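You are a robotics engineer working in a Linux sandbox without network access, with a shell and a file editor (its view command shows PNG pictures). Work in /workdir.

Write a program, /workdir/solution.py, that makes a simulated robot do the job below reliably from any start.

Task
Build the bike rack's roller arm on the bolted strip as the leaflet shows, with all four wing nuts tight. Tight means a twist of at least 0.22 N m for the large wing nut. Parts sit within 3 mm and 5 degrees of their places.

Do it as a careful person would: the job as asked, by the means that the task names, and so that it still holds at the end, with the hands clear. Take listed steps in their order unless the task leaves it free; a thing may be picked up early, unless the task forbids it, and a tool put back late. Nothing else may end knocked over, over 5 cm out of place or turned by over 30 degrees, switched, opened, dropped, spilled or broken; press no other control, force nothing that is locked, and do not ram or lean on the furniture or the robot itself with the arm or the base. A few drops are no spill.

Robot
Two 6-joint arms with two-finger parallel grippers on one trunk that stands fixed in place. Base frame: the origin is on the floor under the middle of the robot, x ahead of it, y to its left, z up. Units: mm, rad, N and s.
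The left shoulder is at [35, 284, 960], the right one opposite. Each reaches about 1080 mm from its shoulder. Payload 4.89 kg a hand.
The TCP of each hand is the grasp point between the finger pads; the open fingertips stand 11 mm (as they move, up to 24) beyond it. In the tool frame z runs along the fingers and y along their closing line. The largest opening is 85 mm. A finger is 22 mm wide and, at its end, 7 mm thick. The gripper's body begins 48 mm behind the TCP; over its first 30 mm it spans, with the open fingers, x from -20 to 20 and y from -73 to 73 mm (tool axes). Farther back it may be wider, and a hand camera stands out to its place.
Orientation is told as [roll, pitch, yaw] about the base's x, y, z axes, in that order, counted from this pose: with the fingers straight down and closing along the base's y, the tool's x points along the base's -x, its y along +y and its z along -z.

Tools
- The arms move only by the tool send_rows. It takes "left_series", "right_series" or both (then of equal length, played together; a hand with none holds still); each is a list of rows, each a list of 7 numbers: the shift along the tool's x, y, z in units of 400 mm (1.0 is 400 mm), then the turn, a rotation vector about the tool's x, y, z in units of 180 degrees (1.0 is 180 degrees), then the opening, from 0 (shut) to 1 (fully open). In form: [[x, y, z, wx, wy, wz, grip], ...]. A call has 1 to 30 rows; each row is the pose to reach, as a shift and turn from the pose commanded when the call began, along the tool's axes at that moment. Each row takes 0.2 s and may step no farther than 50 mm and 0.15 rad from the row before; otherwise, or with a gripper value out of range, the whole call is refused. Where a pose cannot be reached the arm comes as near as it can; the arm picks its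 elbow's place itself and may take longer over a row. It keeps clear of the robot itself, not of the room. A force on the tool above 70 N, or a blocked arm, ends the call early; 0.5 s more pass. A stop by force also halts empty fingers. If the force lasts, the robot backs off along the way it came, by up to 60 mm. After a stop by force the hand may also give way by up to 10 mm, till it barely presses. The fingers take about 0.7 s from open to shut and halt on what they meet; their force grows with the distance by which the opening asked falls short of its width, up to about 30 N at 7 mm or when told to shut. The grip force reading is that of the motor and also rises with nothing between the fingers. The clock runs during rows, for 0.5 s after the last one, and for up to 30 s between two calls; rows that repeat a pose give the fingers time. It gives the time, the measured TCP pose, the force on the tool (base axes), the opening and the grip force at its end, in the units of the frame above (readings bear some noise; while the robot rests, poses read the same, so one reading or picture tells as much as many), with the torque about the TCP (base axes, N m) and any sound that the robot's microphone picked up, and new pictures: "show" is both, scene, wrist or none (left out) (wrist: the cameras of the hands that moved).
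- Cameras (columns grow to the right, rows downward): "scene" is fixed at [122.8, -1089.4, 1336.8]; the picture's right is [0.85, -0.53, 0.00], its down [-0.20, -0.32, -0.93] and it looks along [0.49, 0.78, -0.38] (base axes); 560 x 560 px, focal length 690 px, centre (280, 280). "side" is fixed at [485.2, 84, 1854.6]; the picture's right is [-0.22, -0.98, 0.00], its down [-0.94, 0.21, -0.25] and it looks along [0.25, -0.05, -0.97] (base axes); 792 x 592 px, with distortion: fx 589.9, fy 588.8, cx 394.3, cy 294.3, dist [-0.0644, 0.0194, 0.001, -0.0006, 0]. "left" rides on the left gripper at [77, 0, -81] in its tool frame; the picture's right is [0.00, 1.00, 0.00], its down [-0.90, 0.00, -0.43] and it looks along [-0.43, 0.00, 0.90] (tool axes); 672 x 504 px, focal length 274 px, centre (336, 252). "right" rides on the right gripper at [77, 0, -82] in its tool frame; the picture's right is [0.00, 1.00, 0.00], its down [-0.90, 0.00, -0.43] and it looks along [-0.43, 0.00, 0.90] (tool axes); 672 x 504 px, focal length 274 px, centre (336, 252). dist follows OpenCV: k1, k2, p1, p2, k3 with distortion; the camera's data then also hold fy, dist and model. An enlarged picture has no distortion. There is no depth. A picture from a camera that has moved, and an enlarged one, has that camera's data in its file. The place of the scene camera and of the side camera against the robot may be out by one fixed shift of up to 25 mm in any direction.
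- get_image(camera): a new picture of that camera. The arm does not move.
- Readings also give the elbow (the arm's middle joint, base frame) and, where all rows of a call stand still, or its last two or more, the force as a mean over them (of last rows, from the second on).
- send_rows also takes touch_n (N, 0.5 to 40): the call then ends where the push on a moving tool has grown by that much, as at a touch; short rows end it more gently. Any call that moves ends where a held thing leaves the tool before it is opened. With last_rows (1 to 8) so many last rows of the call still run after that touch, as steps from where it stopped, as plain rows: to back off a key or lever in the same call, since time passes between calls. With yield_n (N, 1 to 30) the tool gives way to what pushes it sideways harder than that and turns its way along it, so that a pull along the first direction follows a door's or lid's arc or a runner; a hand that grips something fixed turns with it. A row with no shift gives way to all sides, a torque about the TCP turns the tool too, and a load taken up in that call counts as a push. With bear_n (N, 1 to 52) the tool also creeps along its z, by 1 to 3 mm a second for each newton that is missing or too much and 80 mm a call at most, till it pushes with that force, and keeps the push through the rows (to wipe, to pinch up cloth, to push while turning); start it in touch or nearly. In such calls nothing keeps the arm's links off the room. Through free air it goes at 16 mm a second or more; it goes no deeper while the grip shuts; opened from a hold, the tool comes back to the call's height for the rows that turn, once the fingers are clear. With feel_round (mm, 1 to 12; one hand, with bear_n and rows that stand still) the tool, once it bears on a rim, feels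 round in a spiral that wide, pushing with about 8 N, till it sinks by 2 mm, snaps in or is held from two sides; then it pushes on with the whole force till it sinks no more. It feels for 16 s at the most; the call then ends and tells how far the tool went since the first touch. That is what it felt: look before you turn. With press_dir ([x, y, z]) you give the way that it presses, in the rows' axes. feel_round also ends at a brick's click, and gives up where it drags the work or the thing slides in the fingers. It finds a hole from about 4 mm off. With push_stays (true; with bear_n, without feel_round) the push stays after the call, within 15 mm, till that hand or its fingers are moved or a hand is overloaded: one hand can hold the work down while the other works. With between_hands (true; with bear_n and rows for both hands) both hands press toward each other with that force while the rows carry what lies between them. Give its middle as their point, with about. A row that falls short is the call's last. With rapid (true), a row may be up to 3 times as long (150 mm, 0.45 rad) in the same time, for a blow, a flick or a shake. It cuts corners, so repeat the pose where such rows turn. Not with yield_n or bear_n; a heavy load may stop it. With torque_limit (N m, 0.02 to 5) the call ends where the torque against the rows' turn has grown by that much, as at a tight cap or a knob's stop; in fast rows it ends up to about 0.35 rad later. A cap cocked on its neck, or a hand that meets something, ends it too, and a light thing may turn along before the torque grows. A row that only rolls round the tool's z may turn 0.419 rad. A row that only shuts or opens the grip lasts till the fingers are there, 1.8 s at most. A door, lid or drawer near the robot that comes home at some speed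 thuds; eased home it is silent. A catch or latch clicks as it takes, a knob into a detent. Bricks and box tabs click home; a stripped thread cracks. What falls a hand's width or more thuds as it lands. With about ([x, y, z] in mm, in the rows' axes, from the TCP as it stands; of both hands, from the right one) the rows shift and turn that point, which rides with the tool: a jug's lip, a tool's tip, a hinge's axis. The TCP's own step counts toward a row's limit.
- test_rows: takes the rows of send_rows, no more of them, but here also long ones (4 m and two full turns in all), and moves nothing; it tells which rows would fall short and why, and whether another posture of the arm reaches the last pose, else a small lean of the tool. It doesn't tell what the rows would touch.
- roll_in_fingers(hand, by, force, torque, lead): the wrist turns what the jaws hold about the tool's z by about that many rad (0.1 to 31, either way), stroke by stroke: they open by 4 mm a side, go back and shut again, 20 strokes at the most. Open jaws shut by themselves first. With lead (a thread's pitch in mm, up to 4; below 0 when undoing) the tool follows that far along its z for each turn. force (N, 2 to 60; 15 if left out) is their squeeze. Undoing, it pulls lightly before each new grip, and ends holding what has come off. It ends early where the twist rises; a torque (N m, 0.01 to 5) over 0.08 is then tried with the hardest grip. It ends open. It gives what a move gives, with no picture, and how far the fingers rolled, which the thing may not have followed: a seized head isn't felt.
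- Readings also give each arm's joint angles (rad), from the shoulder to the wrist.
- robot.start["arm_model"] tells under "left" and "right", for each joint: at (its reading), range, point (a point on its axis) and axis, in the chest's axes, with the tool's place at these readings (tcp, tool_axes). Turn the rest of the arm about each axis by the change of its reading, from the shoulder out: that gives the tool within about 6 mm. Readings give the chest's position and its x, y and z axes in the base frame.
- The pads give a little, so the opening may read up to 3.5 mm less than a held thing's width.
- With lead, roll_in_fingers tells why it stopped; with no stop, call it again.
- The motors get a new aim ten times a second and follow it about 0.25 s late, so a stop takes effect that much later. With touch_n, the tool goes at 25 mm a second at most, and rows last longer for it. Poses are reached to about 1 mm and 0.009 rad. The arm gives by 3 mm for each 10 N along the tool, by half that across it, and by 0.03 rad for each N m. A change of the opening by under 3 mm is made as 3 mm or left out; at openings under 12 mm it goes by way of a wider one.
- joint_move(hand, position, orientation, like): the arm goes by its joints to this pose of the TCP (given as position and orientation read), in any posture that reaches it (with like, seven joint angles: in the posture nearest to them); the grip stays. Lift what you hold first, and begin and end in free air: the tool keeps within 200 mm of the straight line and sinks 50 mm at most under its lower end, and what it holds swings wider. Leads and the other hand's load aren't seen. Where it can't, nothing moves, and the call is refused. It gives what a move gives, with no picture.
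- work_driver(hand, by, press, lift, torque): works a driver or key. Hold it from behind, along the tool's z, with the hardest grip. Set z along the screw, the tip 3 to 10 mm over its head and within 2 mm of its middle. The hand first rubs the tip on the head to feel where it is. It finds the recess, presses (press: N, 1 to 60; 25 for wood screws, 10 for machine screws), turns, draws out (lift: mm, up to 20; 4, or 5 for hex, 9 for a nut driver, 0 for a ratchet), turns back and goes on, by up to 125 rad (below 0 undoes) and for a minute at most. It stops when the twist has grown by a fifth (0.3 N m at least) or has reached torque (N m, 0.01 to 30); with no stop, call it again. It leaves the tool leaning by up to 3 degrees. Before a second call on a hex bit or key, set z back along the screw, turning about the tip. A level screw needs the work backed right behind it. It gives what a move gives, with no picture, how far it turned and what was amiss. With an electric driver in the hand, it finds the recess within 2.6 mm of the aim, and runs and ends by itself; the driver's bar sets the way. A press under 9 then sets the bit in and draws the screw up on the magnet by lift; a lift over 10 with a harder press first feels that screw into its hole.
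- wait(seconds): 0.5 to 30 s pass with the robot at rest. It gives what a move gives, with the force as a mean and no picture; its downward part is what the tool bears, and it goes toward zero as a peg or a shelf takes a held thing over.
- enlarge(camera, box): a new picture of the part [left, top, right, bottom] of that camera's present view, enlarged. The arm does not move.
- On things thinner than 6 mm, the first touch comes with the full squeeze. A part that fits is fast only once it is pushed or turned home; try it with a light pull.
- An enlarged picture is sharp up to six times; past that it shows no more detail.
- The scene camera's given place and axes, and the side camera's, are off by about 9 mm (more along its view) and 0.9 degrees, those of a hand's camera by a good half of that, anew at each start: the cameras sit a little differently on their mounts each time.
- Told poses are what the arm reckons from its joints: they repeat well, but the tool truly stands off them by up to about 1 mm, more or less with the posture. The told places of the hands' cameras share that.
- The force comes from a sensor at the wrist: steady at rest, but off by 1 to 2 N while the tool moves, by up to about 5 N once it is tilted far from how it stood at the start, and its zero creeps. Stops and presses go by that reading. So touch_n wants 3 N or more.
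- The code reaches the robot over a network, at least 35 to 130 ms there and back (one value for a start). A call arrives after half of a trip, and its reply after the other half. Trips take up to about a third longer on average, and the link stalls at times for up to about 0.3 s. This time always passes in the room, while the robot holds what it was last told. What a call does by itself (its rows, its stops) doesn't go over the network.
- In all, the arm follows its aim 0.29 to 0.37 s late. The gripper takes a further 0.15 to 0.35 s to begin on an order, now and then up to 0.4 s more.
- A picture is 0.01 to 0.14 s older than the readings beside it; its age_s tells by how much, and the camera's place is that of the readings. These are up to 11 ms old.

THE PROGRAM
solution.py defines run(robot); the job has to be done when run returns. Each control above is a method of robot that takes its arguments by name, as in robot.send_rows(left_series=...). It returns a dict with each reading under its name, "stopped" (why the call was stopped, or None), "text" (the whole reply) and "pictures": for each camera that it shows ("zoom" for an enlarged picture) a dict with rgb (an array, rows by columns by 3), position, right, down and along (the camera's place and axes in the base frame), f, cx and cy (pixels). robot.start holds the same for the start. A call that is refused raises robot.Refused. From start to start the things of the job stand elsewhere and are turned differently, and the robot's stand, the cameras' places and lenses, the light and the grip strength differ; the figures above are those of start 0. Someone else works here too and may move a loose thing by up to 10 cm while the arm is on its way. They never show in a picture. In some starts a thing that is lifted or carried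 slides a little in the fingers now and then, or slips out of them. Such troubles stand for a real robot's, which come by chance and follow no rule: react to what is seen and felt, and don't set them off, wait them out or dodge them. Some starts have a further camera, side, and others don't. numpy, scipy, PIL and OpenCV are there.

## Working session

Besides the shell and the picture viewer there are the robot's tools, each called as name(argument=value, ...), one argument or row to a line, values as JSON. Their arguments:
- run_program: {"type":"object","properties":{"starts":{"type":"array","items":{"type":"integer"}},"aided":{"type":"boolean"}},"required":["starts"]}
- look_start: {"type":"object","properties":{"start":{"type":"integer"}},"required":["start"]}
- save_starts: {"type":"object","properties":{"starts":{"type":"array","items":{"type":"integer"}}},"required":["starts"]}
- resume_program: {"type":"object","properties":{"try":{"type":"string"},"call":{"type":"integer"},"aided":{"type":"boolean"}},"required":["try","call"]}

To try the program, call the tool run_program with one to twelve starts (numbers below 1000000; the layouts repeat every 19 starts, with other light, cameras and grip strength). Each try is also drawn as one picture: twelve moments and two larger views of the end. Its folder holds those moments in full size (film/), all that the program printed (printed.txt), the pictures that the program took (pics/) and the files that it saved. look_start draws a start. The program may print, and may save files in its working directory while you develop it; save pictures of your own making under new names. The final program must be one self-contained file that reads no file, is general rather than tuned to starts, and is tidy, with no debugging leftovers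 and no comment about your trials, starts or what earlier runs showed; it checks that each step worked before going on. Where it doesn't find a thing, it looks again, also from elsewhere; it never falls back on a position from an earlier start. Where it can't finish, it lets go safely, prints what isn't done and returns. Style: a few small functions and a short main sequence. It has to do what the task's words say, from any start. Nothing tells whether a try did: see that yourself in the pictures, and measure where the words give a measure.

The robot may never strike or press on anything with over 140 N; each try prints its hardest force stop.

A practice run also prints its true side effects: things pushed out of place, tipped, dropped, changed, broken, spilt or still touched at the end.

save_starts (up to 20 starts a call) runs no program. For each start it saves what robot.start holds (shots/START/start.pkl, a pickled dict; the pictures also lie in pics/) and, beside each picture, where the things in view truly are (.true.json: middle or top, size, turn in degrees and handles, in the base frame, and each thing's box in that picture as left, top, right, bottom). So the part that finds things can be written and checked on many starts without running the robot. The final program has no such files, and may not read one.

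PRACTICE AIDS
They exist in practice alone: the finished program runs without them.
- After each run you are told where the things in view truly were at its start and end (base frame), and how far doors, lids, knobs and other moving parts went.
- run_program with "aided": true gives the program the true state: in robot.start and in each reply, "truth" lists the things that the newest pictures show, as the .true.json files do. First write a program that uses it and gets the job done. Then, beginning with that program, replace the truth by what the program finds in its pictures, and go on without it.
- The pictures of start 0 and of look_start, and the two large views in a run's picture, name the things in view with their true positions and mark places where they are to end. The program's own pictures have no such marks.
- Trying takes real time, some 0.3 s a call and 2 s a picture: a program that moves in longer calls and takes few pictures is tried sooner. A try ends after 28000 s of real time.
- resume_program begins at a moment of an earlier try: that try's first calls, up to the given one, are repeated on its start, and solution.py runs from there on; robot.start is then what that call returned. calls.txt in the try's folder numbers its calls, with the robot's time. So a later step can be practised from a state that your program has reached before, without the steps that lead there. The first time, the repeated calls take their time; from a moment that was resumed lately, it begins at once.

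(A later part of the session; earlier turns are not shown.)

```bash
cd /workdir; ls runs/031 | head -30; ls runs/031/* | head -40
```

```text
ls: cannot access 'runs/031/*': No such file or directory
```

```bash
cd /workdir; wc -l src/* dev/mk.sh dev/dbg.py dev/x8.py; cat dev/mk.sh; cat dev/x8.py
```

```text
    77 src/1_geom.py
   247 src/2_edges.py
    95 src/3_parts.py
   258 src/4_arm.py
   112 src/5_bench.py
   231 src/6_find.py
   334 src/7_plan.py
   397 src/8_handle.py
    91 src/8_nuts.py
    83 src/9_main.py
     3 dev/mk.sh
   162 dev/dbg.py
    32 dev/x8.py
  2122 total
#!/bin/bash
# mk.sh [extra files...] : build solution.py from src + extras
cd /workdir; cat src/[0-9]*.py "$@" > solution.py; python3 -c "import ast;ast.parse(open('solution.py').read())"


# ================= drop test (dev): open the fingers in the first seconds of a carry, small parts only
import re
_n = int(re.search(r'start(\d+)', os.getcwd()).group(1)); RNG = np.random.default_rng(_n); ARMED = [False]; DROPS = [0]; CAP = 2300
@wrap('fill')
def _(f, b, seat):
    DROPS[0] = 0
    try: f(b, seat)
    except Mishap as e:
        log('PRINT FAILED', e); raise
@wrap('pick')
def _(f, b, plan):
    ARMED[0] = False; r = f(b, plan)
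    if r and RNG.random() < dict(fork=0, cover=0, flange=0.35, roller=0.55, spacer=0.45, washer=0.25, nut=0.4)[plan.part.kind] * 0.4 ** DROPS[0]:
        ARMED[0] = int(RNG.integers(2, 16))
    return r
@wrapm('send')
def _(f, arm, rows, **k):
    if ARMED[0] and arm.load and not k and len(rows) >= 3:
        rows = np.array(rows, float); n = min(ARMED[0], len(rows) - 2); ARMED[0] = False; DROPS[0] += 1
        rows[n:, 6] = min(85, arm.grasp.width + 10); lost, arm.load = arm.load, None
        f(arm, rows[:n + 4]); lost.T = arm.T @ arm.held
        log('PRINT DROP', lost.kind, 'row', n, apply(inv(BENCH.frame), lost.centre).round()); raise Slip('dropped')
    return f(arm, rows, **k)
def run_down(arm):
    for _ in range(2): regrip(arm); roll(arm, stroke_left(arm), 22.5)
    arm.grip(TURNING_OPENING)
def try_nut(*a): return True
def print(*a):
    log('PRINT', *a)
    if 'Trying' not in a[0]: _print(*a)
```

```bash
cd /workdir; ls runs | tail -40
```

```text
028_start175
028_start176
028_start177
028_start178
028_start179
028_start180
028_start181
028_start182
029_start183
029_start184
029_start185
029_start186
029_start187
029_start188
029_start189
029_start190
029_start191
029_start192
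029_start193
029_start194
030_start8006
030_start8008
030_start8012
030_start8016
030_start9000
030_start9004
030_start9013
030_start9015
031_start7001
031_start7002
031_start7003
031_start7004
031_start7005
031_start7006
031_start7008
031_start7009
031_start7013
031_start7015
031_start7017
031_start7018
```

```bash
cd /workdir; cat src/8_handle.py
```

```text
# ---------------------------------------------------------------- getting about and looking round

CRUISE, HOVER = 145.0, 68.0  # the least heights of the empty hand over the mat: to cross it, to look at a part
VIEWPOINTS = [(-25, 245), (-25, -245), (130, 90), (130, -90), (60, 450), (60, -450), (-170, 150), (-170, -150)]


def lowest(arm, T, opening):
    """The height of the lowest point of hand and load."""
    return apply(T, np.vstack([hand_points(round(opening), round(opening)), arm.carried()]))[:, 2].min()


def raised(arm, T, height, opening):
    return shifted(T, max(0, height - lowest(arm, T, opening)) * Z)


def room_at(arm, relief, T, margin=8, opening=FULL_OPENING):
    room = arm.headroom(relief, T, opening, arm.width, margin)
    return min(room, relief.headroom(apply(T, arm.carried()), margin)) if arm.load else room


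def carrying_height(bench):
    """Just over the loose parts, so that a load that slips does not fall far."""
    return 10 + max([bench.frame[2, 3] + 25] + [part.points[:, 2].max() for part in bench.loose])


def inward(bench, arm, relief):
    """Two poses that lift a load just clear and draw it in from the table's edge; else no poses."""
    x, y, _ = apply(inv(bench.frame) @ arm.T @ arm.held, arm.load.shape.centre)
    by = bench.frame[:3, :3] @ [max(0, MAT_X[0] + 45 - x), min(0, MAT_Y[1] - 20 - y), 6]
    for height, share in itertools.product((9, 22), (1, 0.6)) if norm(by) > 10 else ():
        up = raised(arm, arm.T, bench.frame[2, 3] + height, arm.width)
        if min(room_at(arm, relief, T, 6, arm.width) for T in arm.between(up, shifted(up, share * by), 10)) > 6:
            return [up, shifted(up, share * by)]
    return []


def low_way(bench, arm, relief, start, target):
    """The two ends of the first stretch toward a target, as far as a load can stay low; else no poses."""
    height = carrying_height(bench)
    up = arm.drawn_in(raised(arm, start, height, arm.width))
    over = arm.drawn_in(shifted(target, (height - lowest(arm, target, arm.width)) * Z))
    way = list(itertools.takewhile(lambda T: room_at(arm, relief, T, 24) > 6, arm.between(up, over, 20)))
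    return [up, way[-1]] if way else []


def travel(bench, arm, target, opening=None):
    """Rise, cross over whatever stands in between, and come down at the target."""
    for other in bench.arms:
        if other is not arm and norm((other.T - other.home)[:3, 3]) > 20:
            travel(bench, other, other.home)
    relief, way = bench.relief(), [arm.T]
    if arm.load:
        way += inward(bench, arm, relief)
        way += low_way(bench, arm, relief, way[-1], target)
    least, margin = (carrying_height(bench), 16) if arm.load else (bench.frame[2, 3] + CRUISE, 8)
    for height in np.arange(least, bench.frame[2, 3] + CRUISE + 200, 25):
        up, over = (arm.drawn_in(raised(arm, T, height, arm.width)) for T in (way[-1], target))
        if min(room_at(arm, relief, T, margin) for T in arm.between(up, over, 30)) > 6:
            break
    if opening is not None:
        arm.move(up)
        arm.asked = opening
    arm.move(*way[1:], up, over, target)


def overlook(bench, arm, spot):
    """A wide view from high over a spot of the mat."""
    x, y, _ = apply(inv(bench.frame), spot)
    above = apply(bench.frame, [min(x, MAT_X[1]), min(y, MAT_Y[1]), 380])
    travel(bench, arm, arm.drawn_in(pose(above, DOWN)))
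    return arm.look_wide()


def find_bench(left, right):
    """Find the strip from above, and make the two arms agree on where it is."""
    right.move(right.home)
    for x, y in ((700, 0), (620, 160), (620, -120), (780, 80)):
        left.move(left.drawn_in(pose([x, y, 1110], turn(Y, -8) @ DOWN)))
        rough, match = rough_bench(left.view(left.enlarge((0, 0), left.lens.size)))
        if match < 0.6:
            continue
        views = [overlook(Bench(rough, [left, right]), arm, apply(rough, [*spot, 0]))
                 for arm, spot in zip((left, right), VIEWPOINTS)]
        (frame, share), (other, other_share) = (exact_bench(view, rough) for view in views)
        if min(share, other_share) > SURE:
            bench, shift = Bench(frame, [left, right]), (frame - other)[:3, 3]
            right.shift, right.T, views[1].T = shift, shifted(right.T, shift), shifted(views[1].T, shift)
            for view in views:
                take_stock(bench, view)
            return bench
    raise Mishap("the bolted strip was not found")


def survey(bench, kind, spots):
    """Look down from over the spots, then from further places for as long as a part of the kind is missing."""
    further = apply(bench.frame, np.c_[VIEWPOINTS, np.zeros(len(VIEWPOINTS))])
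    further = sorted(further, key=lambda spot: norm(spot - spots[0])) if spots else further
    for spot in itertools.chain(spots, itertools.takewhile(lambda _: bench.lacks(kind), further)):
        arm = max(bench.arms, key=lambda arm: (spot[1] + 40) * arm.shoulder[1])
        view = overlook(bench, arm, spot)
        take_stock(bench, view)
        if bench.lacks(kind) and (part := search_odd_places(bench, view, kind)):
            bench.note(part)
            take_stock(bench, view)


# ---------------------------------------------------------------- taking and setting down

def nearest_alike(kind, T, to):
    """Of the moves that leave a part looking the same, the one that brings T nearest to a pose."""
    alike = symmetries(kind)
    return alike[np.einsum("kij,ij->k", (T @ alike)[:, :3, :3], to[:3, :3]).argmax()]


def locate(bench, arm, part, radius, least=SEEN):
    """Look closely at a loose part and bring its pose up to date."""
    view = arm.look(part.points, radius + 6)
    before, (part.T, part.share) = part.T, refit(bench, part, view, radius)
    if part.share < SURE and radius > 10:
        anyhow = identify(bench, view.behind(bench.things(part)), apply(before, part.shape.centre), [part.kind], True)
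        if anyhow and anyhow.share > part.share + 0.08:
            part.T = anyhow.T
            part.T, part.share = refit(bench, part, view, 2)
    part.T = part.T @ nearest_alike(part.kind, part.T, before)
    if part.share < least or bench.on_seat(part):
        part.T, part.share = before, min(part.share, least)
        bench.phantoms.append(part.centre)
        raise Mishap(f"the {part.kind} is not where it was")
    if part.share > SURE:
        bench.note(part)


def in_sight(bench, arm, part, T):
    """Whether other parts would leave the camera a view of this one from a pose of the tool."""
    return arm.lens.behind(bench.things(part), T @ arm.eye).screened(part.points).mean() < 0.3


def lookout(bench, arm, part, hover):
    """The hover pose, or else one nearby from which the part can be seen."""
    relief = bench.relief()
    others = (arm.drawn_in(raised(arm, pose(part.centre) @ spin(Z, a) @ pose(R=DOWN), part.centre[2] + height, 60))
              for height in (HOVER, CRUISE) for a in (0, 45, -45, 90, -90, 135, -135, 180))
    others = (T for T in others if abs(arm.twist(T)) < TWIST_LIMIT and room_at(arm, relief, T) > 6)
    return next((T for T in itertools.chain([hover], others) if in_sight(bench, arm, part, T)), hover)


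def reaim(bench, plan, before, within):
    """The tool's pose for a part that was planned at another pose; None if that calls for a new plan."""
    part, was = plan.part, apply(before, plan.part.shape.centre)
    shift, yaw = part.centre - was, rotvec(part.T[:3, :3] @ before[:3, :3].T) * Z
    tool = pose(was + shift * [1, 1, part.kind != "nut"], turn(yaw)) @ pose(-was) @ plan.tool
    lacking = max(0, CLEARANCE - plan.arm.headroom(bench.relief(part), tool, plan.opening, plan.grasp.width, 0))
    near = norm(shift) < within and norm(yaw) < 0.2 and angle_between(part.T, before) < (12 if within > 4 else 25)
    return shifted(tool, lacking * Z) if near and lacking < 2 and plan.arm.spare_reach(tool) > -3 else None


def squeezed(part, held, grasp):
    """A part's pose in the tool's frame, turned as in the grasp, once the pads have squared and centred it."""
    held = held @ nearest_alike(part.kind, held, inv(grasp.T))
    contact, line = apply(held, grasp.contact), (held @ grasp.T)[:3, 1]
    return pose(contact * [1, 0, 1], swing(line, Y)) @ pose(-contact) @ held


def draw_out(bench, arm):
    """Draw the held part out from under any other part, which it would take along as it rises."""
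    relief = Relief(bench.frame, bench.things())
    poses = [shifted(arm.T, [*p, 15]) for far in (0, 8, 16, 26, 38) for p in ring(far, 16)]
    free = next((T for T in poses if relief.headroom(apply(T, arm.carried()), 2) > 0), poses[0])
    if free is not poses[0]:
        arm.feel((free, 3), touch=10)


def pick(bench, plan):
    """Take a part as planned. Gives False, with the hand empty, if a closer look calls for a new plan."""
    arm, part, planned = plan.arm, plan.part, plan.part.T
    height = max(bench.frame[2, 3] + HOVER, part.points[:, 2].max() + 15)
    hover = arm.drawn_in(raised(arm, plan.tool, height, plan.opening))
    outlook = lookout(bench, arm, part, hover)
    travel(bench, arm, outlook, plan.opening)
    locate(bench, arm, part, 26)
    tool = reaim(bench, plan, planned, 6)
    if tool is None:
        return False
    if outlook is not hover:
        travel(bench, arm, hover)
    back = way_up(tool)
    above = arm.drawn_in(raised(arm, shifted(tool, 20 * back), height - 6, plan.opening))
    touched = arm.feel((above, 5), (shifted(tool, 20 * back), 5), (shifted(tool, 4 * back), 5), (tool, 1.5))
    if touched and (arm.T - tool)[2, 3] > 3.5:
        arm.move(shifted(arm.T, 10 * back))
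        raise Mishap(f"something is in the way of the {part.kind}")
    floor, planned, plan.tool = arm.T[2, 3] + 1 if touched else -np.inf, part.T, tool
    if in_sight(bench, arm, part, arm.T):
        locate(bench, arm, part, 7, 0.7 * SEEN)
    tool = reaim(bench, plan, planned, 4)
    if tool is None:
        return False
    arm.settle(shifted(tool, max(0, floor - tool[2, 3]) * Z), 0.6 if part.kind == "nut" else 1.2)
    if plan.grasp.lands and not arm.feel((shifted(tool, -4 * Z), 0.7), touch=4) and (tool - arm.T)[2, 3] > 3.3:
        arm.move(tool)
    arm.grasp = plan.grasp
    arm.take(part)
    arm.held = squeezed(part, inv(arm.T) @ part.T, plan.grasp)
    bench.loose.remove(part)
    draw_out(bench, arm)
    return True


def check_hold(arm, view):
    """Fit the held part's pose in the hand anew; gives whether it has stayed about as it was."""
    shape, before, axes = arm.load.shape, arm.T @ arm.held, arm.T[:3, :3]
    twist = 10 * (arm.load.kind == "nut" and arm.grasp.mounts)  # a nut that is held by its boss may turn about it
    T, share = max((fit(shape, before @ spin(Z, a), view, [1.5, 0.4, 0.5, 0.7, 2, 0.7 + twist / 3], axes, 0.3)
                    for a in {0, twist, -twist}), key=lambda entry: entry[1])
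    contact = pose(apply(arm.T, [0, 0, fingertip(arm.width) - 6]))
    slid = [shifted(contact @ spin(axes[:, 1], a) @ inv(contact) @ T, -drop * Z)
            for a in range(-24, 25, 8) for drop in (0, 3, 6, 10)]
    other, its_share = best_fit(shape, slid, view, 6, [3, 0.5, 2, 1.5, 8, 2], 4, axes=axes, least=0.3)
    if its_share > max(1.15 * share, SEEN):
        T, share = other, its_share
    if share > 0.7 * SEEN:
        arm.held = inv(arm.T) @ T
    return norm(apply(arm.T @ arm.held, shape.points) - apply(before, shape.points), axis=1).max() < 4


def set_down(bench, arm, goals, short=7):
    """Set the held part down on the mat in one of the goal poses, and see how it lies."""
    part, relief, height = arm.load, bench.relief(), carrying_height(bench)
    place = best_place(arm, arm.grasp, arm.held, goals, relief, short)
    if place.tool is None:
        raise Mishap(f"there is no room for the {part.kind}")
    travel(bench, arm, arm.drawn_in(raised(arm, place.tool, height, arm.width)))
    check_hold(arm, arm.look(apply(arm.T, arm.carried()), 12))
    goal = goals[np.argmin([angle_between(T, place.tool @ arm.held) for T in goals])]
    tool = best_place(arm, arm.grasp, arm.held, goal[None], relief, short).tool
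    if tool is None:
        tool = shifted(place.tool, max(0, -relief.headroom(apply(place.tool, arm.carried()))) * Z)
    above = arm.drawn_in(raised(arm, tool, height - 6, arm.width))
    arm.feel((above, 5), (shifted(tool, 4 * Z), 5), (shifted(tool, -4 * Z), 1.2), touch=5)
    if (arm.T - tool)[2, 3] > 8 and part.share:
        bench.clutter.append(prism(ring(25, 12), 0, 60).at(pose(goal[:3, 3])))
        raise Mishap(f"something is in the way of the {part.kind}")
    resting = rests_near(Part(part.kind, arm.T @ arm.held))[0]
    part.T, part.moves = bench.ground().rested(part.shape, resting, resting[:3, 3] + 1e4 * Z), part.moves + 1
    bench.loose.append(part)
    arm.let_go(place.opening)
    clear = shifted(arm.T, 20 * way_up(arm.T))
    arm.move(arm.drawn_in(clear), arm.drawn_in(raised(arm, clear, bench.frame[2, 3] + HOVER, arm.width)))
    if in_sight(bench, arm, part, arm.T):
        locate(bench, arm, part, 20)


def shove(bench, plan):
    """Push a part out into the open with shut fingers, and see where it has got to."""
    arm, part = plan.arm, plan.part
    travel(bench, arm, arm.drawn_in(raised(arm, plan.tool, part.points[:, 2].max() + HOVER, 0)), plan.opening)
    arm.feel((shifted(plan.tool, 6 * Z), 5), (shifted(plan.tool, -3 * Z), 1), touch=4)
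    rise = max((arm.T - plan.tool)[2, 3] + 0.6, -0.8) * Z
    if rise[2] > 4 or arm.feel((shifted(plan.tool, rise), 2), (shifted(plan.goals, rise), 5), touch=7):
        raise Mishap(f"the {part.kind} could not be pushed far")
    survey(bench, part.kind, [arm.T[:3, 3]])


def put_aside(bench, arm):
    """Set the held part down where it lay at first, or else at any free place."""
    part, relief = Part(arm.load.kind, arm.T @ arm.held), bench.relief()
    choices = [goals for attitudes_there in resting_turns(part.kind) + [turns(24) @ pose(R=part.T[:3, :3])]
               for goals, _ in resting_goals(bench, part, part.centre, attitudes_there)]
    for short, goals in itertools.product((7, 25), choices):
        if best_place(arm, arm.grasp, arm.held, goals, relief, short).tool is not None:
            return set_down(bench, arm, goals, short)
    raise Mishap(f"there is no room for the {part.kind}")


# ---------------------------------------------------------------- putting parts on the bolts

NUDGES = [(0, 0)] + [r * np.array(d) for r in (0.9, 1.8) for d in ((1, 0), (-1, 0), (0, 1), (0, -1))] + [(0, 0)]


def bolts_of(seat):
    return dict(fork=INNER, cover=BOLT_Y).get(seat.kind, (seat.T[1, 3],))


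def standoff(bench, arm, seat, entry, relief, rank):
    """A pose near the entry from which the camera sees both the held part and the tips of its bolts."""
    tips = apply(bench.strip, [(*p, z) for y in bolts_of(seat) for p in ring(5.5, 8, (0, y))
                               for z in (BOLT_TOP, BOLT_TOP - 9)])

    def cost(T):
        hidden = arm.sight(T).behind(arm.load.shape.at(T @ arm.held)).screened(tips).mean()
        unfit = arm.spare_reach(T) < 0 or room_at(arm, relief, T) < 2
        return norm((T - entry)[:2, 3]) + 200 * hidden + 300 * unfit

    shifts = [np.zeros(2)] + [p for radius in (10, 20, 30, 42, 56) for p in ring(radius, 12)]
    return arm.drawn_in(sorted((shifted(entry, [*p, 18]) for p in shifts), key=cost)[2 * rank])


def find_bolts(bench, arm, seat, view):
    """Fit the strip, which is loose in its cleats, to the tips of the seat's bolts."""
    ys, T, slack = bolts_of(seat), bench.strip, 3.0
    view = view.behind(arm.load.shape.at(arm.T @ arm.held))
    if seat.kind in ("washer", "nut"):  # the bare bolt mirrors the cover, so that its edges are faint
        shape, slack = bolt_in_cover(ys[0], seat.kind == "nut"), 0.5
        T = best_fit(shape, [T], view, 7, [3, 3, 0.3, 0, 0, 0.5], least=0.3)[0]
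    T, share = best_fit(bolt_tips(ys), [T], view.behind(bench.things()), 2.4 * slack,
                        [slack, slack, 0.3, 0, 0, 1.5 * (len(ys) > 1)], least=0.3)
    if share > SEEN:
        bench.strip = T
    return share > SEEN


def align(bench, arm, seat):
    """Bring the held part just over its bolts. Gives the plan to mount it, and the tool's pose as it enters."""
    for attempt in range(4):
        relief = bench.relief()
        plan = best_mount(bench, arm, arm.grasp, arm.held, seat, relief)
        if plan.tool is None:
            break
        goal, middle = inv(bench.strip) @ plan.tool @ arm.held, arm.load.shape.centre
        depth = BOLT_TOP + middle[2] - apply(goal, middle)[2]
        outlook = standoff(bench, arm, seat, shifted(plan.tool, depth * Z), relief, attempt)
        clear = min(room_at(arm, relief, T) for T in arm.between(arm.T, outlook, 10)) > 2
        if clear and angle_between(arm.T, outlook) < 10:
            arm.move(outlook)
        else:
            travel(bench, arm, outlook)
        tips = apply(bench.strip, [(0, y, z) for y in bolts_of(seat) for z in (BOLT_TOP, BOLT_TOP - 20)])
        view = arm.look(np.vstack([apply(arm.T, arm.carried()), tips]), 12)
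        if check_hold(arm, view) & find_bolts(bench, arm, seat, view):
            plan.tool = bench.strip @ goal @ inv(arm.held)
            entry = shifted(plan.tool, depth * Z)
            arm.move(shifted(entry, 10 * Z), shifted(entry, 3 * Z))
            arm.settle(shifted(entry, 3 * Z), 0.4)
            return plan, entry
    raise Mishap(f"the {seat.kind} could not be lined up with its bolt")


def lower(arm, target):
    """Lower the held part to the target, nudging it sideways wherever it catches. Gives whether it got there."""
    for nudge in NUDGES:
        height = (arm.T - target)[2, 3]
        legs = ((height + 1, 2), (max(height - 7, 2), 1.5), (2, 3.5), (-1, 1.5))
        arm.feel(*((shifted(target, [*nudge, z]), step) for z, step in legs))
        if (arm.T - target)[2, 3] < 3:
            return True
    return False


def jiggle(arm):
    """Nudge a part to either side with the fingers ajar, so that no end of it stays on the shoulder of a bolt."""
    arm.let_go(arm.grasp.width + 4)
    arm.follow([arm.T @ pose(y * Y) for y in (2, 3.5, 3.5, 0, -2, -3.5, -3.5, 0)], touch_n=15)


def seen_on_bolt(bench, arm, seat, gaps):
    """Look for a part at these heights over its seat. Gives how high it is on its bolts, or None."""
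    poses = [shifted(bench.strip @ seat.T, gap * Z) for gap in gaps]
    view = arm.look(np.vstack(apply(np.array(poses), seat.shape.points)), 10).behind(bench.things() + bench.bolts())
    yaws = dict(spacer=(0, 15, 30)).get(seat.kind, (0,))
    slack = [1, 1, 0.7, 0.5, 0.5, 8 if len(yaws) > 1 else 0.5]
    T, share = max((best_fit(seat.shape, [T @ spin(Z, a) for a in yaws], view, 3, slack, least=0.25) for T in poses),
                   key=lambda entry: entry[1])
    holes = apply(inv(bench.strip) @ T, [(0, y - seat.T[1, 3], 0) for y in bolts_of(seat)])
    return holes[:, 2].max() - seat.T[2, 3] if share > 0.8 * SEEN else None


def gap_to_seat(bench, arm, seat):
    """How far over its seat the part that was let go has come to rest."""
    for rise in (0, 25, 25):
        if rise:
            arm.feel((arm.drawn_in(shifted(arm.T, rise * Z)), 5), touch=15)
        for gaps in ([0], np.arange(4, BOLT_TOP - seat.T[2, 3], 2)):
            if (gap := seen_on_bolt(bench, arm, seat, gaps)) is not None:
                return gap
    raise Mishap(f"the {seat.kind} is not on its bolt")


def mount(bench, arm, seat):
    """Thread the held part on its bolts, lower it as far as the hand can go, and let it sink to its seat."""
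    part, (plan, entry) = arm.load, align(bench, arm, seat)
    for _ in range(4):
        with suppress(Slip):
            if not lower(arm, plan.tool) and (entry - arm.T)[2, 3] < 7:
                arm.feel((shifted(entry, 15 * Z), 4), touch=15)
                plan, entry = align(bench, arm, seat)
                continue
        if seat.kind == "cover":
            jiggle(arm)
        arm.let_go(plan.opening)
        gap = gap_to_seat(bench, arm, seat)
        if gap < 3:
            return
        arm.feel((shifted(entry, (seat.T[2, 3] + gap - BOLT_TOP) * Z), 3))
        arm.take(part)
    raise Mishap(f"the {seat.kind} does not go down its bolt")
```

```bash
cd /workdir; cat src/8_nuts.py src/9_main.py; cat src/4_arm.py
```

```text
# ---------------------------------------------------------------- the wing nuts

TIGHT = 0.7             # N m at the wrist: enough for the thread's friction, and for the stack to settle
TURNING_OPENING = 48.0  # lets the wings pass


def roll(arm, degrees, step, **options):
    """Turn about the tool's axis, or about the held nut's, and follow the thread."""
    angles = np.linspace(0, degrees, int(np.ceil(abs(degrees) / step)) + 1)[1:]
    centre = arm.held[:3, 3] if arm.load else np.zeros(3)
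    return arm.send([[*(centre - turn(Z, a) @ centre + PITCH * a / 360 * Z), 0, 0, np.radians(a), arm.asked]
                     for a in angles], **options)


def stroke_left(arm):
    return arm.twist(arm.T) + TWIST_LIMIT - 10


def start_thread(bench, arm, seat):
    """Set the held nut on its bolt and turn it till the thread draws it down."""
    for _ in range(3):
        entry = align(bench, arm, seat)[1]
        if tilt_of(arm.held) > 3.5:
            raise Mishap("the nut sits askew in the fingers")
        arm.feel((shifted(entry, -5 * Z), 1.2), touch=5)
        top, stroke = arm.T[2, 3], stroke_left(arm)
        if entry[2, 3] - top > 0.8:
            roll(arm, stroke, 21, bear_n=5)
            if top - arm.T[2, 3] > 0.5:
                return
            roll(arm, -stroke, 21, bear_n=2)
        arm.feel((shifted(arm.T, 15 * Z), 3), touch=15)
    raise Mishap("the nut does not take the thread")


def regrip(arm):
    """Take the nut on the bolt, first going back by half a turn if the wrist is at its end."""
    if stroke_left(arm) < 10:
        arm.asked, back = 0.0, [[0, 0, 0, 0, 0, -angle] for angle in np.linspace(0, np.pi, 9)]
        arm.send([[*row, TURNING_OPENING] for row in back] + [[*back[-1], arm.asked]])
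    elif arm.asked:
        arm.grip(0)
    if not 13.5 < arm.width < 24:
        arm.grip(TURNING_OPENING)
        raise Mishap("the nut is not on its bolt")


def tighten(arm, zero):
    """Turn the nut by small steps. Gives whether it got tight."""
    for _ in range(40):
        regrip(arm)
        roll(arm, np.clip(20 * (TIGHT - arm.moment[2] + zero), 3, 8), 4)
        if arm.moment[2] - zero > TIGHT:
            return True
    return False


def run_down(arm):
    """Turn a started nut stroke by stroke till it meets its washer, and tighten it."""
    zero = arm.moment[2]
    for _ in range(22):
        regrip(arm)
        if roll(arm, stroke_left(arm), 22.5, torque_limit=0.1) and tighten(arm, zero):
            break
    arm.grip(TURNING_OPENING)


def screw_on(bench, arm, seat):
    start_thread(bench, arm, seat)
    foot = apply(bench.strip, [0, seat.T[1, 3], BOLT_TOP - NUT_ENTRY - 1.5 * PITCH])
    nut = pose(foot, levelled(arm.T @ arm.held)[:3, :3])
    tools = [arm.leaned_in(nut @ arm.grasp.T, apply(nut, arm.grasp.contact), lean) for lean in range(5)]
    arm.let_go(TURNING_OPENING)
    arm.settle(next((T for T in tools if arm.spare_reach(T) > 0), tools[-1]), 0.5)
    run_down(arm)
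    bench.screwed.append((arm, arm.T))


def try_nut(bench, arm, tool):
    """Go back to a nut that was screwed on and take up any slack. Gives whether it is tight."""
    for _ in range(2):
        with suppress(Mishap):
            travel(bench, arm, shifted(tool, 30 * Z), TURNING_OPENING)
            arm.feel((tool, 4))
            tight = tighten(arm, arm.moment[2])
            arm.grip(TURNING_OPENING)
            if tight:
                return True
    return False


# ---------------------------------------------------------------- the job

def empty_hands(bench):
    for arm, _ in itertools.product(bench.arms, range(3)):
        with suppress(Mishap):
            if arm.load:
                put_aside(bench, arm)


def carry_out(bench, plan, seat):
    """Make one planned move. Gives whether it filled the seat."""
    if plan.grasp is None:
        shove(bench, plan)
        return False
    if not pick(bench, plan):
        return False
    if plan.goals is not None:
        set_down(bench, plan.arm, plan.goals)
        return False
    (screw_on if seat.kind == "nut" else mount)(bench, plan.arm, seat)
    return True


def fell_into_place(bench, seat):
    """Whether a part that slipped has come to rest on the seat; it then counts as loose no longer."""
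    for part in bench.loose:
        if part.kind == seat.kind and norm(part.centre - apply(bench.strip, seat.centre)) < 2.5 and tilt_of(part.T) < 4:
            bench.loose.remove(part)
            return True
    return False


def fill(bench, seat):
    """Put a part on a seat, first clearing away what it would shut in. After a mishap, look round and go on."""
    troubles = 0
    for _ in range(30):
        if fell_into_place(bench, seat):
            return
        plan = plan_clearing(bench)
        plan = plan if plan.part else plan_for(bench, seat)
        try:
            if not plan.part:
                raise Mishap(f"no {seat.kind} can be taken")
            if carry_out(bench, plan, seat):
                return
        except Mishap as trouble:
            print(f"Trying again: {trouble}.")
            troubles += 1 if plan.part else 3
            if plan.part:
                plan.part.misses.append(plan.tool)
            empty_hands(bench)
            if troubles > 9 or any(arm.load for arm in bench.arms):
                break
            suspects = [plan.part] if plan.part else [part for part in bench.loose if part.kind == seat.kind]
            with suppress(Mishap):
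                survey(bench, (plan.part or seat).kind, [part.centre for part in suspects])
    raise Mishap(f"no {seat.kind} could be put on")


def clear_hands(bench):
    empty_hands(bench)
    for arm in sorted(bench.arms, key=lambda arm: -norm((arm.T - arm.home)[:3, 3])):
        with suppress(Mishap):
            travel(bench, arm, arm.home)


def run(robot):
    try:
        bench = find_bench(Arm(robot, "left"), Arm(robot, "right"))
    except Mishap as trouble:
        print(f"Nothing is built: {trouble}.")
        return
    try:
        for seat in SEATS:
            fill(bench, seat)
            bench.mounted.append(seat)
        slack = sum(not try_nut(bench, arm, tool) for arm, tool in bench.screwed)
        print(f"Not done: {slack} wing nuts are not tight." if slack else
              "The roller arm is built and its wing nuts are tight.")
    except Mishap as trouble:
        missing = ", ".join(seat.kind for seat in SEATS[len(bench.mounted):])
        print(f"Not done: {trouble}. Still to do: {missing or 'checking the wing nuts'}.")
    clear_hands(bench)
# ---------------------------------------------------------------- the arms

FULL_OPENING = 85.0
DOWN = np.diag([-1.0, 1.0, -1.0])  # the tool's axes at roll, pitch and yaw zero
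STRETCH_MARGIN = 5.0               # how far short of straight the arm stays
TWIST_LIMIT = 170.0                # the last joint's range, less a margin
PAD_EDGES = [((-10.5, 0, -30), (-10.5, 0, -5)), ((-6, 0, -0.2), (6, 0, -0.2)), ((11, 1.75, -35), (11, 1.75, -6)),
             ((11, 6.8, -12), (11, 6.8, -6)), ((10, 1.5, -1.75), (10, 6, -1.75)), ((11, 1.5, -37.25), (11, 6, -37.25))]


class Mishap(Exception):
    """A step did not go as planned."""


class Slip(Mishap):
    """The held part has slipped in the fingers, or out of them."""


def fingertip(opening):
    """How far the fingertips stand beyond the TCP."""
    return 24.3 - 57 * (1 - np.cos(np.arcsin((opening / 2 - 5.9) / 57)))


def hand_boxes(opening):
    """Pads, fingers, links, body and camera, each as its x, y and z ranges in the tool's frame."""
    y, tip = opening / 2, fingertip(opening)
    finger = [((-11, 11), (y, y + 7.5), (tip - 38, tip)), ((-8, 8), (y + 7, y + 14), (tip - 44, tip - 6)),
              ((-15, 15), (y, y + 32), (-48, tip - 43)), ((-20, 20), (0, y / 2 + 51), (-66, -48)),
              ((-20, 20), (0, 71), (-102, -66))]
    body = [((-38, 38), (-38, 38), (-180, -102)), ((-54, -29), (-18, 18), (-120, -82)),
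            ((65, 97), (-16, 16), (-115, -83)), ((37, 70), (-8, 8), (-128, -105))]
    return [(xs, sorted(np.multiply(ys, s)), zs) for xs, ys, zs in finger for s in (1, -1)] + body


@lru_cache(64)
def hand_points(opening, shut):
    """Points all over the hand as it shuts from one opening to the other."""
    points = []
    for ranges in hand_boxes(opening) + hand_boxes(shut)[:2]:
        grid = np.stack(np.meshgrid(*(np.linspace(a, b, int((b - a) / 10) + 2) for a, b in ranges)), -1).reshape(-1, 3)
        points.append(grid[((grid == grid.min(0)) | (grid == grid.max(0))).any(1)])
    return np.vstack(points)


def told_axes(picture):
    return Rotation.from_matrix(np.c_[picture["right"], picture["down"], picture["along"]]).as_matrix()


class Arm:
    """One arm with its gripper and camera."""

    def __init__(self, robot, side):
        self.robot, self.side, self.asked = robot, side, FULL_OPENING
        self.shift = np.zeros(3)  # from this arm's readings to the frame that both arms share
        self.load = self.held = self.grasp = None  # the part in hand, its pose in the tool's frame, the grasp
        self.read(robot.start)
        self.measure_links(robot.start["arm_model"][side], robot.start["chest position"])
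        self.calibrate(robot.start["pictures"][side])
        self.home = pose([400, 520 * np.sign(self.shoulder[1]), 1080], DOWN)  # clear of the bench and the other arm

    def measure_links(self, model, chest):
        points, axes = np.array(model["point"]), np.array(model["axis"])
        self.shoulder, self.offset = points[0] + chest, (points[6] - points[0]) @ axes[1]
        links = np.diff(points[[0, 3, 4]], axis=0)
        self.length = norm(links - np.outer(links @ axes[1], axes[1]), axis=1).sum()
        self.wrist = abs((points[6] - points[5]) @ axes[5])
        self.hand = norm(np.cross(model["tcp"] - points[5], axes[5]))

    def calibrate(self, picture):
        """Find the camera's true place on the hand from where it sees the finger pads."""
        self.told_eye = inv(self.T) @ pose(picture["position"], told_axes(picture))
        self.lens, pads = View(picture, self.told_eye), Shape(1.0)
        for s in (1, -1):
            for a, b in (np.array(PAD_EDGES) + [0, self.width / 2, fingertip(self.width)]) * [1, s, 1]:
                pads.edge(a, b, X, X)
        guesses = [pose(z * Z, turn(Z, a)) for z in range(-18, 19, 3) for a in (-1.5, 0, 1.5)]
        T, share = best_fit(pads, guesses, self.lens, 16, [4, 4, 6, 2, 2, 2], 6)
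        self.eye = inv(T) @ self.told_eye if share > SEEN else self.told_eye

    def read(self, reply):
        R = Rotation.from_euler("xyz", reply[self.side + "_orientation"]).as_matrix() @ DOWN
        self.T = pose(reply[self.side + "_position"] + self.shift, R)
        self.width, self.moment = reply[self.side + "_grip_width"], reply[self.side + "_moment"]

    def carried(self):
        """Points of the held part, in the tool's frame."""
        return apply(self.held, self.load.shape.points) if self.load else np.zeros((0, 3))

    # Reach. These take a pose of the tool, or a stack of them.

    def joints(self, T):
        """The places of the three wrist joints, and the direction of the last joint's zero."""
        centre = T[..., :3, 3] - self.hand * T[..., :3, 2]
        x, y, _ = np.moveaxis(centre - self.shoulder, -1, 0)
        plane = np.arctan2(y, x) - np.arcsin(np.clip(self.offset / np.hypot(x, y), -1, 1))
        across = np.stack([-np.sin(plane), np.cos(plane), 0 * plane], -1)
        zero = unit(np.cross(T[..., :3, 2], across))
        bend = centre - self.wrist * zero
        return np.stack([centre, bend, bend - self.offset * across], -2), zero

    def twist(self, T):
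        zero = self.joints(T)[1]
        return np.degrees(np.arctan2(-(zero * T[..., :3, 1]).sum(-1), -(zero * T[..., :3, 0]).sum(-1)))

    def spare_reach(self, T):
        return self.length - STRETCH_MARGIN - norm(self.joints(T)[0][..., 2, :] - self.shoulder, axis=-1)

    def twisted(self, T, twist):
        return T @ spin(Z, self.twist(T) - twist)

    def drawn_in(self, T):
        """The pose, drawn toward the shoulder as far as the reach demands."""
        for _ in range(20):
            if self.spare_reach(T) >= -1:
                break
            T = shifted(T, unit((self.shoulder - T[:3, 3]) * [1, 1, 0]) * -self.spare_reach(T))
        return T

    def leaned_in(self, T, point, degrees):
        """The pose, leaned about a point toward the shoulder, which lengthens the reach."""
        return pose(point) @ spin(unit(np.cross(Z, self.shoulder - point)), degrees) @ pose(-point) @ T

    def headroom(self, relief, T, opening, shut, margin):
        """How far the arm could sink from this pose before it came within margin of something."""
        joints = self.joints(T)[0]
        forearm = joints[2] + np.outer([0.1, 0.2, 0.3], self.shoulder - joints[2])
        return min(relief.headroom(apply(T, hand_points(round(opening), round(shut))), margin),
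                   relief.headroom(np.vstack([joints, forearm]), 56) - 62)

    # Motion. These give why the arm stopped early, or None.

    def send(self, rows, **options):
        """Play rows of shift (mm), rotation vector (rad) and opening (mm)."""
        rows = np.array(rows, float) / [400, 400, 400, np.pi, np.pi, np.pi, FULL_OPENING]
        try:
            reply = self.robot.send_rows(**{self.side + "_series": rows.tolist()}, **options)
        except self.robot.Refused as refusal:
            raise Mishap(refusal) from None
        self.read(reply)
        if self.load and (self.width < 0.65 * self.grasp.width - 1 or "left the tool" in (reply["stopped"] or "")):
            self.slipped()
        return reply["stopped"]

    def slipped(self):
        """The part is out of its grasp. The fingers may have caught it again, turned in an unknown way."""
        part, self.load = self.load, None
        part.T, part.share = self.T @ self.held, 0.0
        self.grip(0)
        if self.width > 1:
            self.load, self.grasp = part, replace(self.grasp, width=self.width)
        raise Slip(f"the {part.kind} {'turned in' if self.load else 'left'} the fingers")

    def between(self, A, B, step):
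        """Poses from A to B that ease in and out and keep the last joint within its range."""
        tilt, a, b = rotvec(swing(A[:3, 2], B[:3, 2])), self.twist(A), self.twist(B)
        n = int(1.5 * norm(B[:3, 3] - A[:3, 3]) / step) + 1
        while True:
            s = np.arange(1, n + 1) / n
            poses = [self.drawn_in(self.twisted(pose(A[:3, 3] + k * (B - A)[:3, 3], turn(k * tilt) @ A[:3, :3]),
                                                a + k * (b - a))) for k in s * s * (3 - 2 * s)]
            worst = max(map(angle_between, [A] + poses, poses))
            if worst < 7.8:
                return poses
            n = int(n * worst / 7.5) + 1

    def follow(self, poses, **options):
        start = self.T
        while poses:
            steps = [inv(start) @ T for T in poses[:len(poses) // 2 if 30 < len(poses) <= 60 else 30]]
            rows = [[*D[:3, 3], *rotvec(D[:3, :3]), self.asked] for D in steps]
            rows = list(itertools.takewhile(lambda row: norm(row[3:6]) < 2.8, rows))
            stopped = self.send(rows, **options)
            if stopped:
                return stopped
            start, poses = poses[len(rows) - 1], poses[len(rows):]
        return None

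    def move(self, *targets, step=42.0):
        """Move through free air. A long way may end a little off, which a second move makes up for."""
        for way in (targets, targets[-1:]):
            poses = [self.T]
            for T in way:
                if T is way[-1] or norm((T - poses[-1])[:3, 3]) > 3 or angle_between(T, poses[-1]) > 1:
                    poses += self.between(poses[-1], T, step)
            if stopped := self.follow(poses[1:] + poses[-1:]):
                raise Mishap(stopped)
            if norm((self.T - poses[-1])[:3, 3]) < 10:
                return
        raise Mishap("the arm fell short")

    def feel(self, *legs, touch=6.0):
        """Move straight along the legs, each a target and the length of a row, till the tool touches."""
        poses = [self.T]
        for T, step in legs:
            start = poses[-1]
            n = int(max(norm((T - start)[:3, 3]) / step, angle_between(start, T) / 3)) + 1
            D = inv(start) @ T
            poses += [start @ pose(k / n * D[:3, 3], turn(k / n * rotvec(D[:3, :3]))) for k in range(1, n + 1)]
        return self.follow(poses[1:], touch_n=touch)

    def settle(self, T, within):
        for _ in range(3):
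            if norm((T - self.T)[:3, 3]) < within and angle_between(self.T, T) < 0.5 * within:
                break
            self.move(T)

    def grip(self, opening):
        self.asked = float(np.clip(opening, 0, FULL_OPENING))
        self.send([[0, 0, 0, 0, 0, 0, self.asked]] * 2)

    def take(self, part):
        """Shut the fingers on a part; they must stop at the width of the grasp."""
        opening = self.asked
        self.grip(0)
        if not -4 < self.width - self.grasp.width < 2.5:
            self.grip(opening)
            raise Mishap(f"the fingers missed the {part.kind}")
        self.load = part

    def let_go(self, opening):
        self.load = None
        self.grip(opening)

    # Pictures.

    def fingers(self, T):
        return [box(*ranges).at(T) for ranges in hand_boxes(self.width)[:6]]

    def sight(self, T):
        """What the camera would have in view from a pose of the tool."""
        return self.lens.behind(self.fingers(T), T @ self.eye)

    def view(self, picture):
        tool = pose(self.T[:3, 3], told_axes(picture) @ self.told_eye[:3, :3].T)
        return View(picture, tool @ self.eye, self.fingers(tool))

    def enlarge(self, low, high):
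        return self.robot.enlarge(camera=self.side, box=np.rint([*low, *high]).astype(int).tolist())["pictures"]["zoom"]

    def look(self, points, border):
        """A picture that is enlarged to show the points with a border (mm) around them."""
        uv = self.sight(self.T).project(np.vstack([points + border * d for d in (X, -X, Y, -Y)]))
        low, high, whole = uv.min(0).clip(0, self.lens.size), uv.max(0).clip(0, self.lens.size), self.lens.size
        half = whole * np.clip(((high - low) / whole).max(), 0.2, 1) / 2
        middle = np.clip((low + high) / 2, half, whole - half)
        return self.view(self.enlarge(middle - half, middle + half))

    def look_wide(self):
        """A sharp picture of all that lies clear of the fingers, put together from four enlarged ones."""
        size = np.array([4, 3]) * min(round(0.195 * self.lens.f), self.lens.size[0] // 8)
        corner = np.array([self.lens.size[0] // 2 - size[0], 0])
        tiles = [self.enlarge(corner + size * at, corner + size * at + size) for at in ((0, 0), (1, 0), (0, 1), (1, 1))]
        a, b, c, d = (np.asarray(tile["rgb"], np.float32)[..., :3] + 1 for tile in tiles)
        top, bottom = (np.hstack([l, r * np.median(l[:, -2:] / r[:, :2], (0, 1))]) for l, r in ((a, b), (c, d)))
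        rgb = np.vstack([top, bottom * np.median(top[-2:] / bottom[:2], (0, 1))])
        return self.view(dict(tiles[0], rgb=rgb))
```

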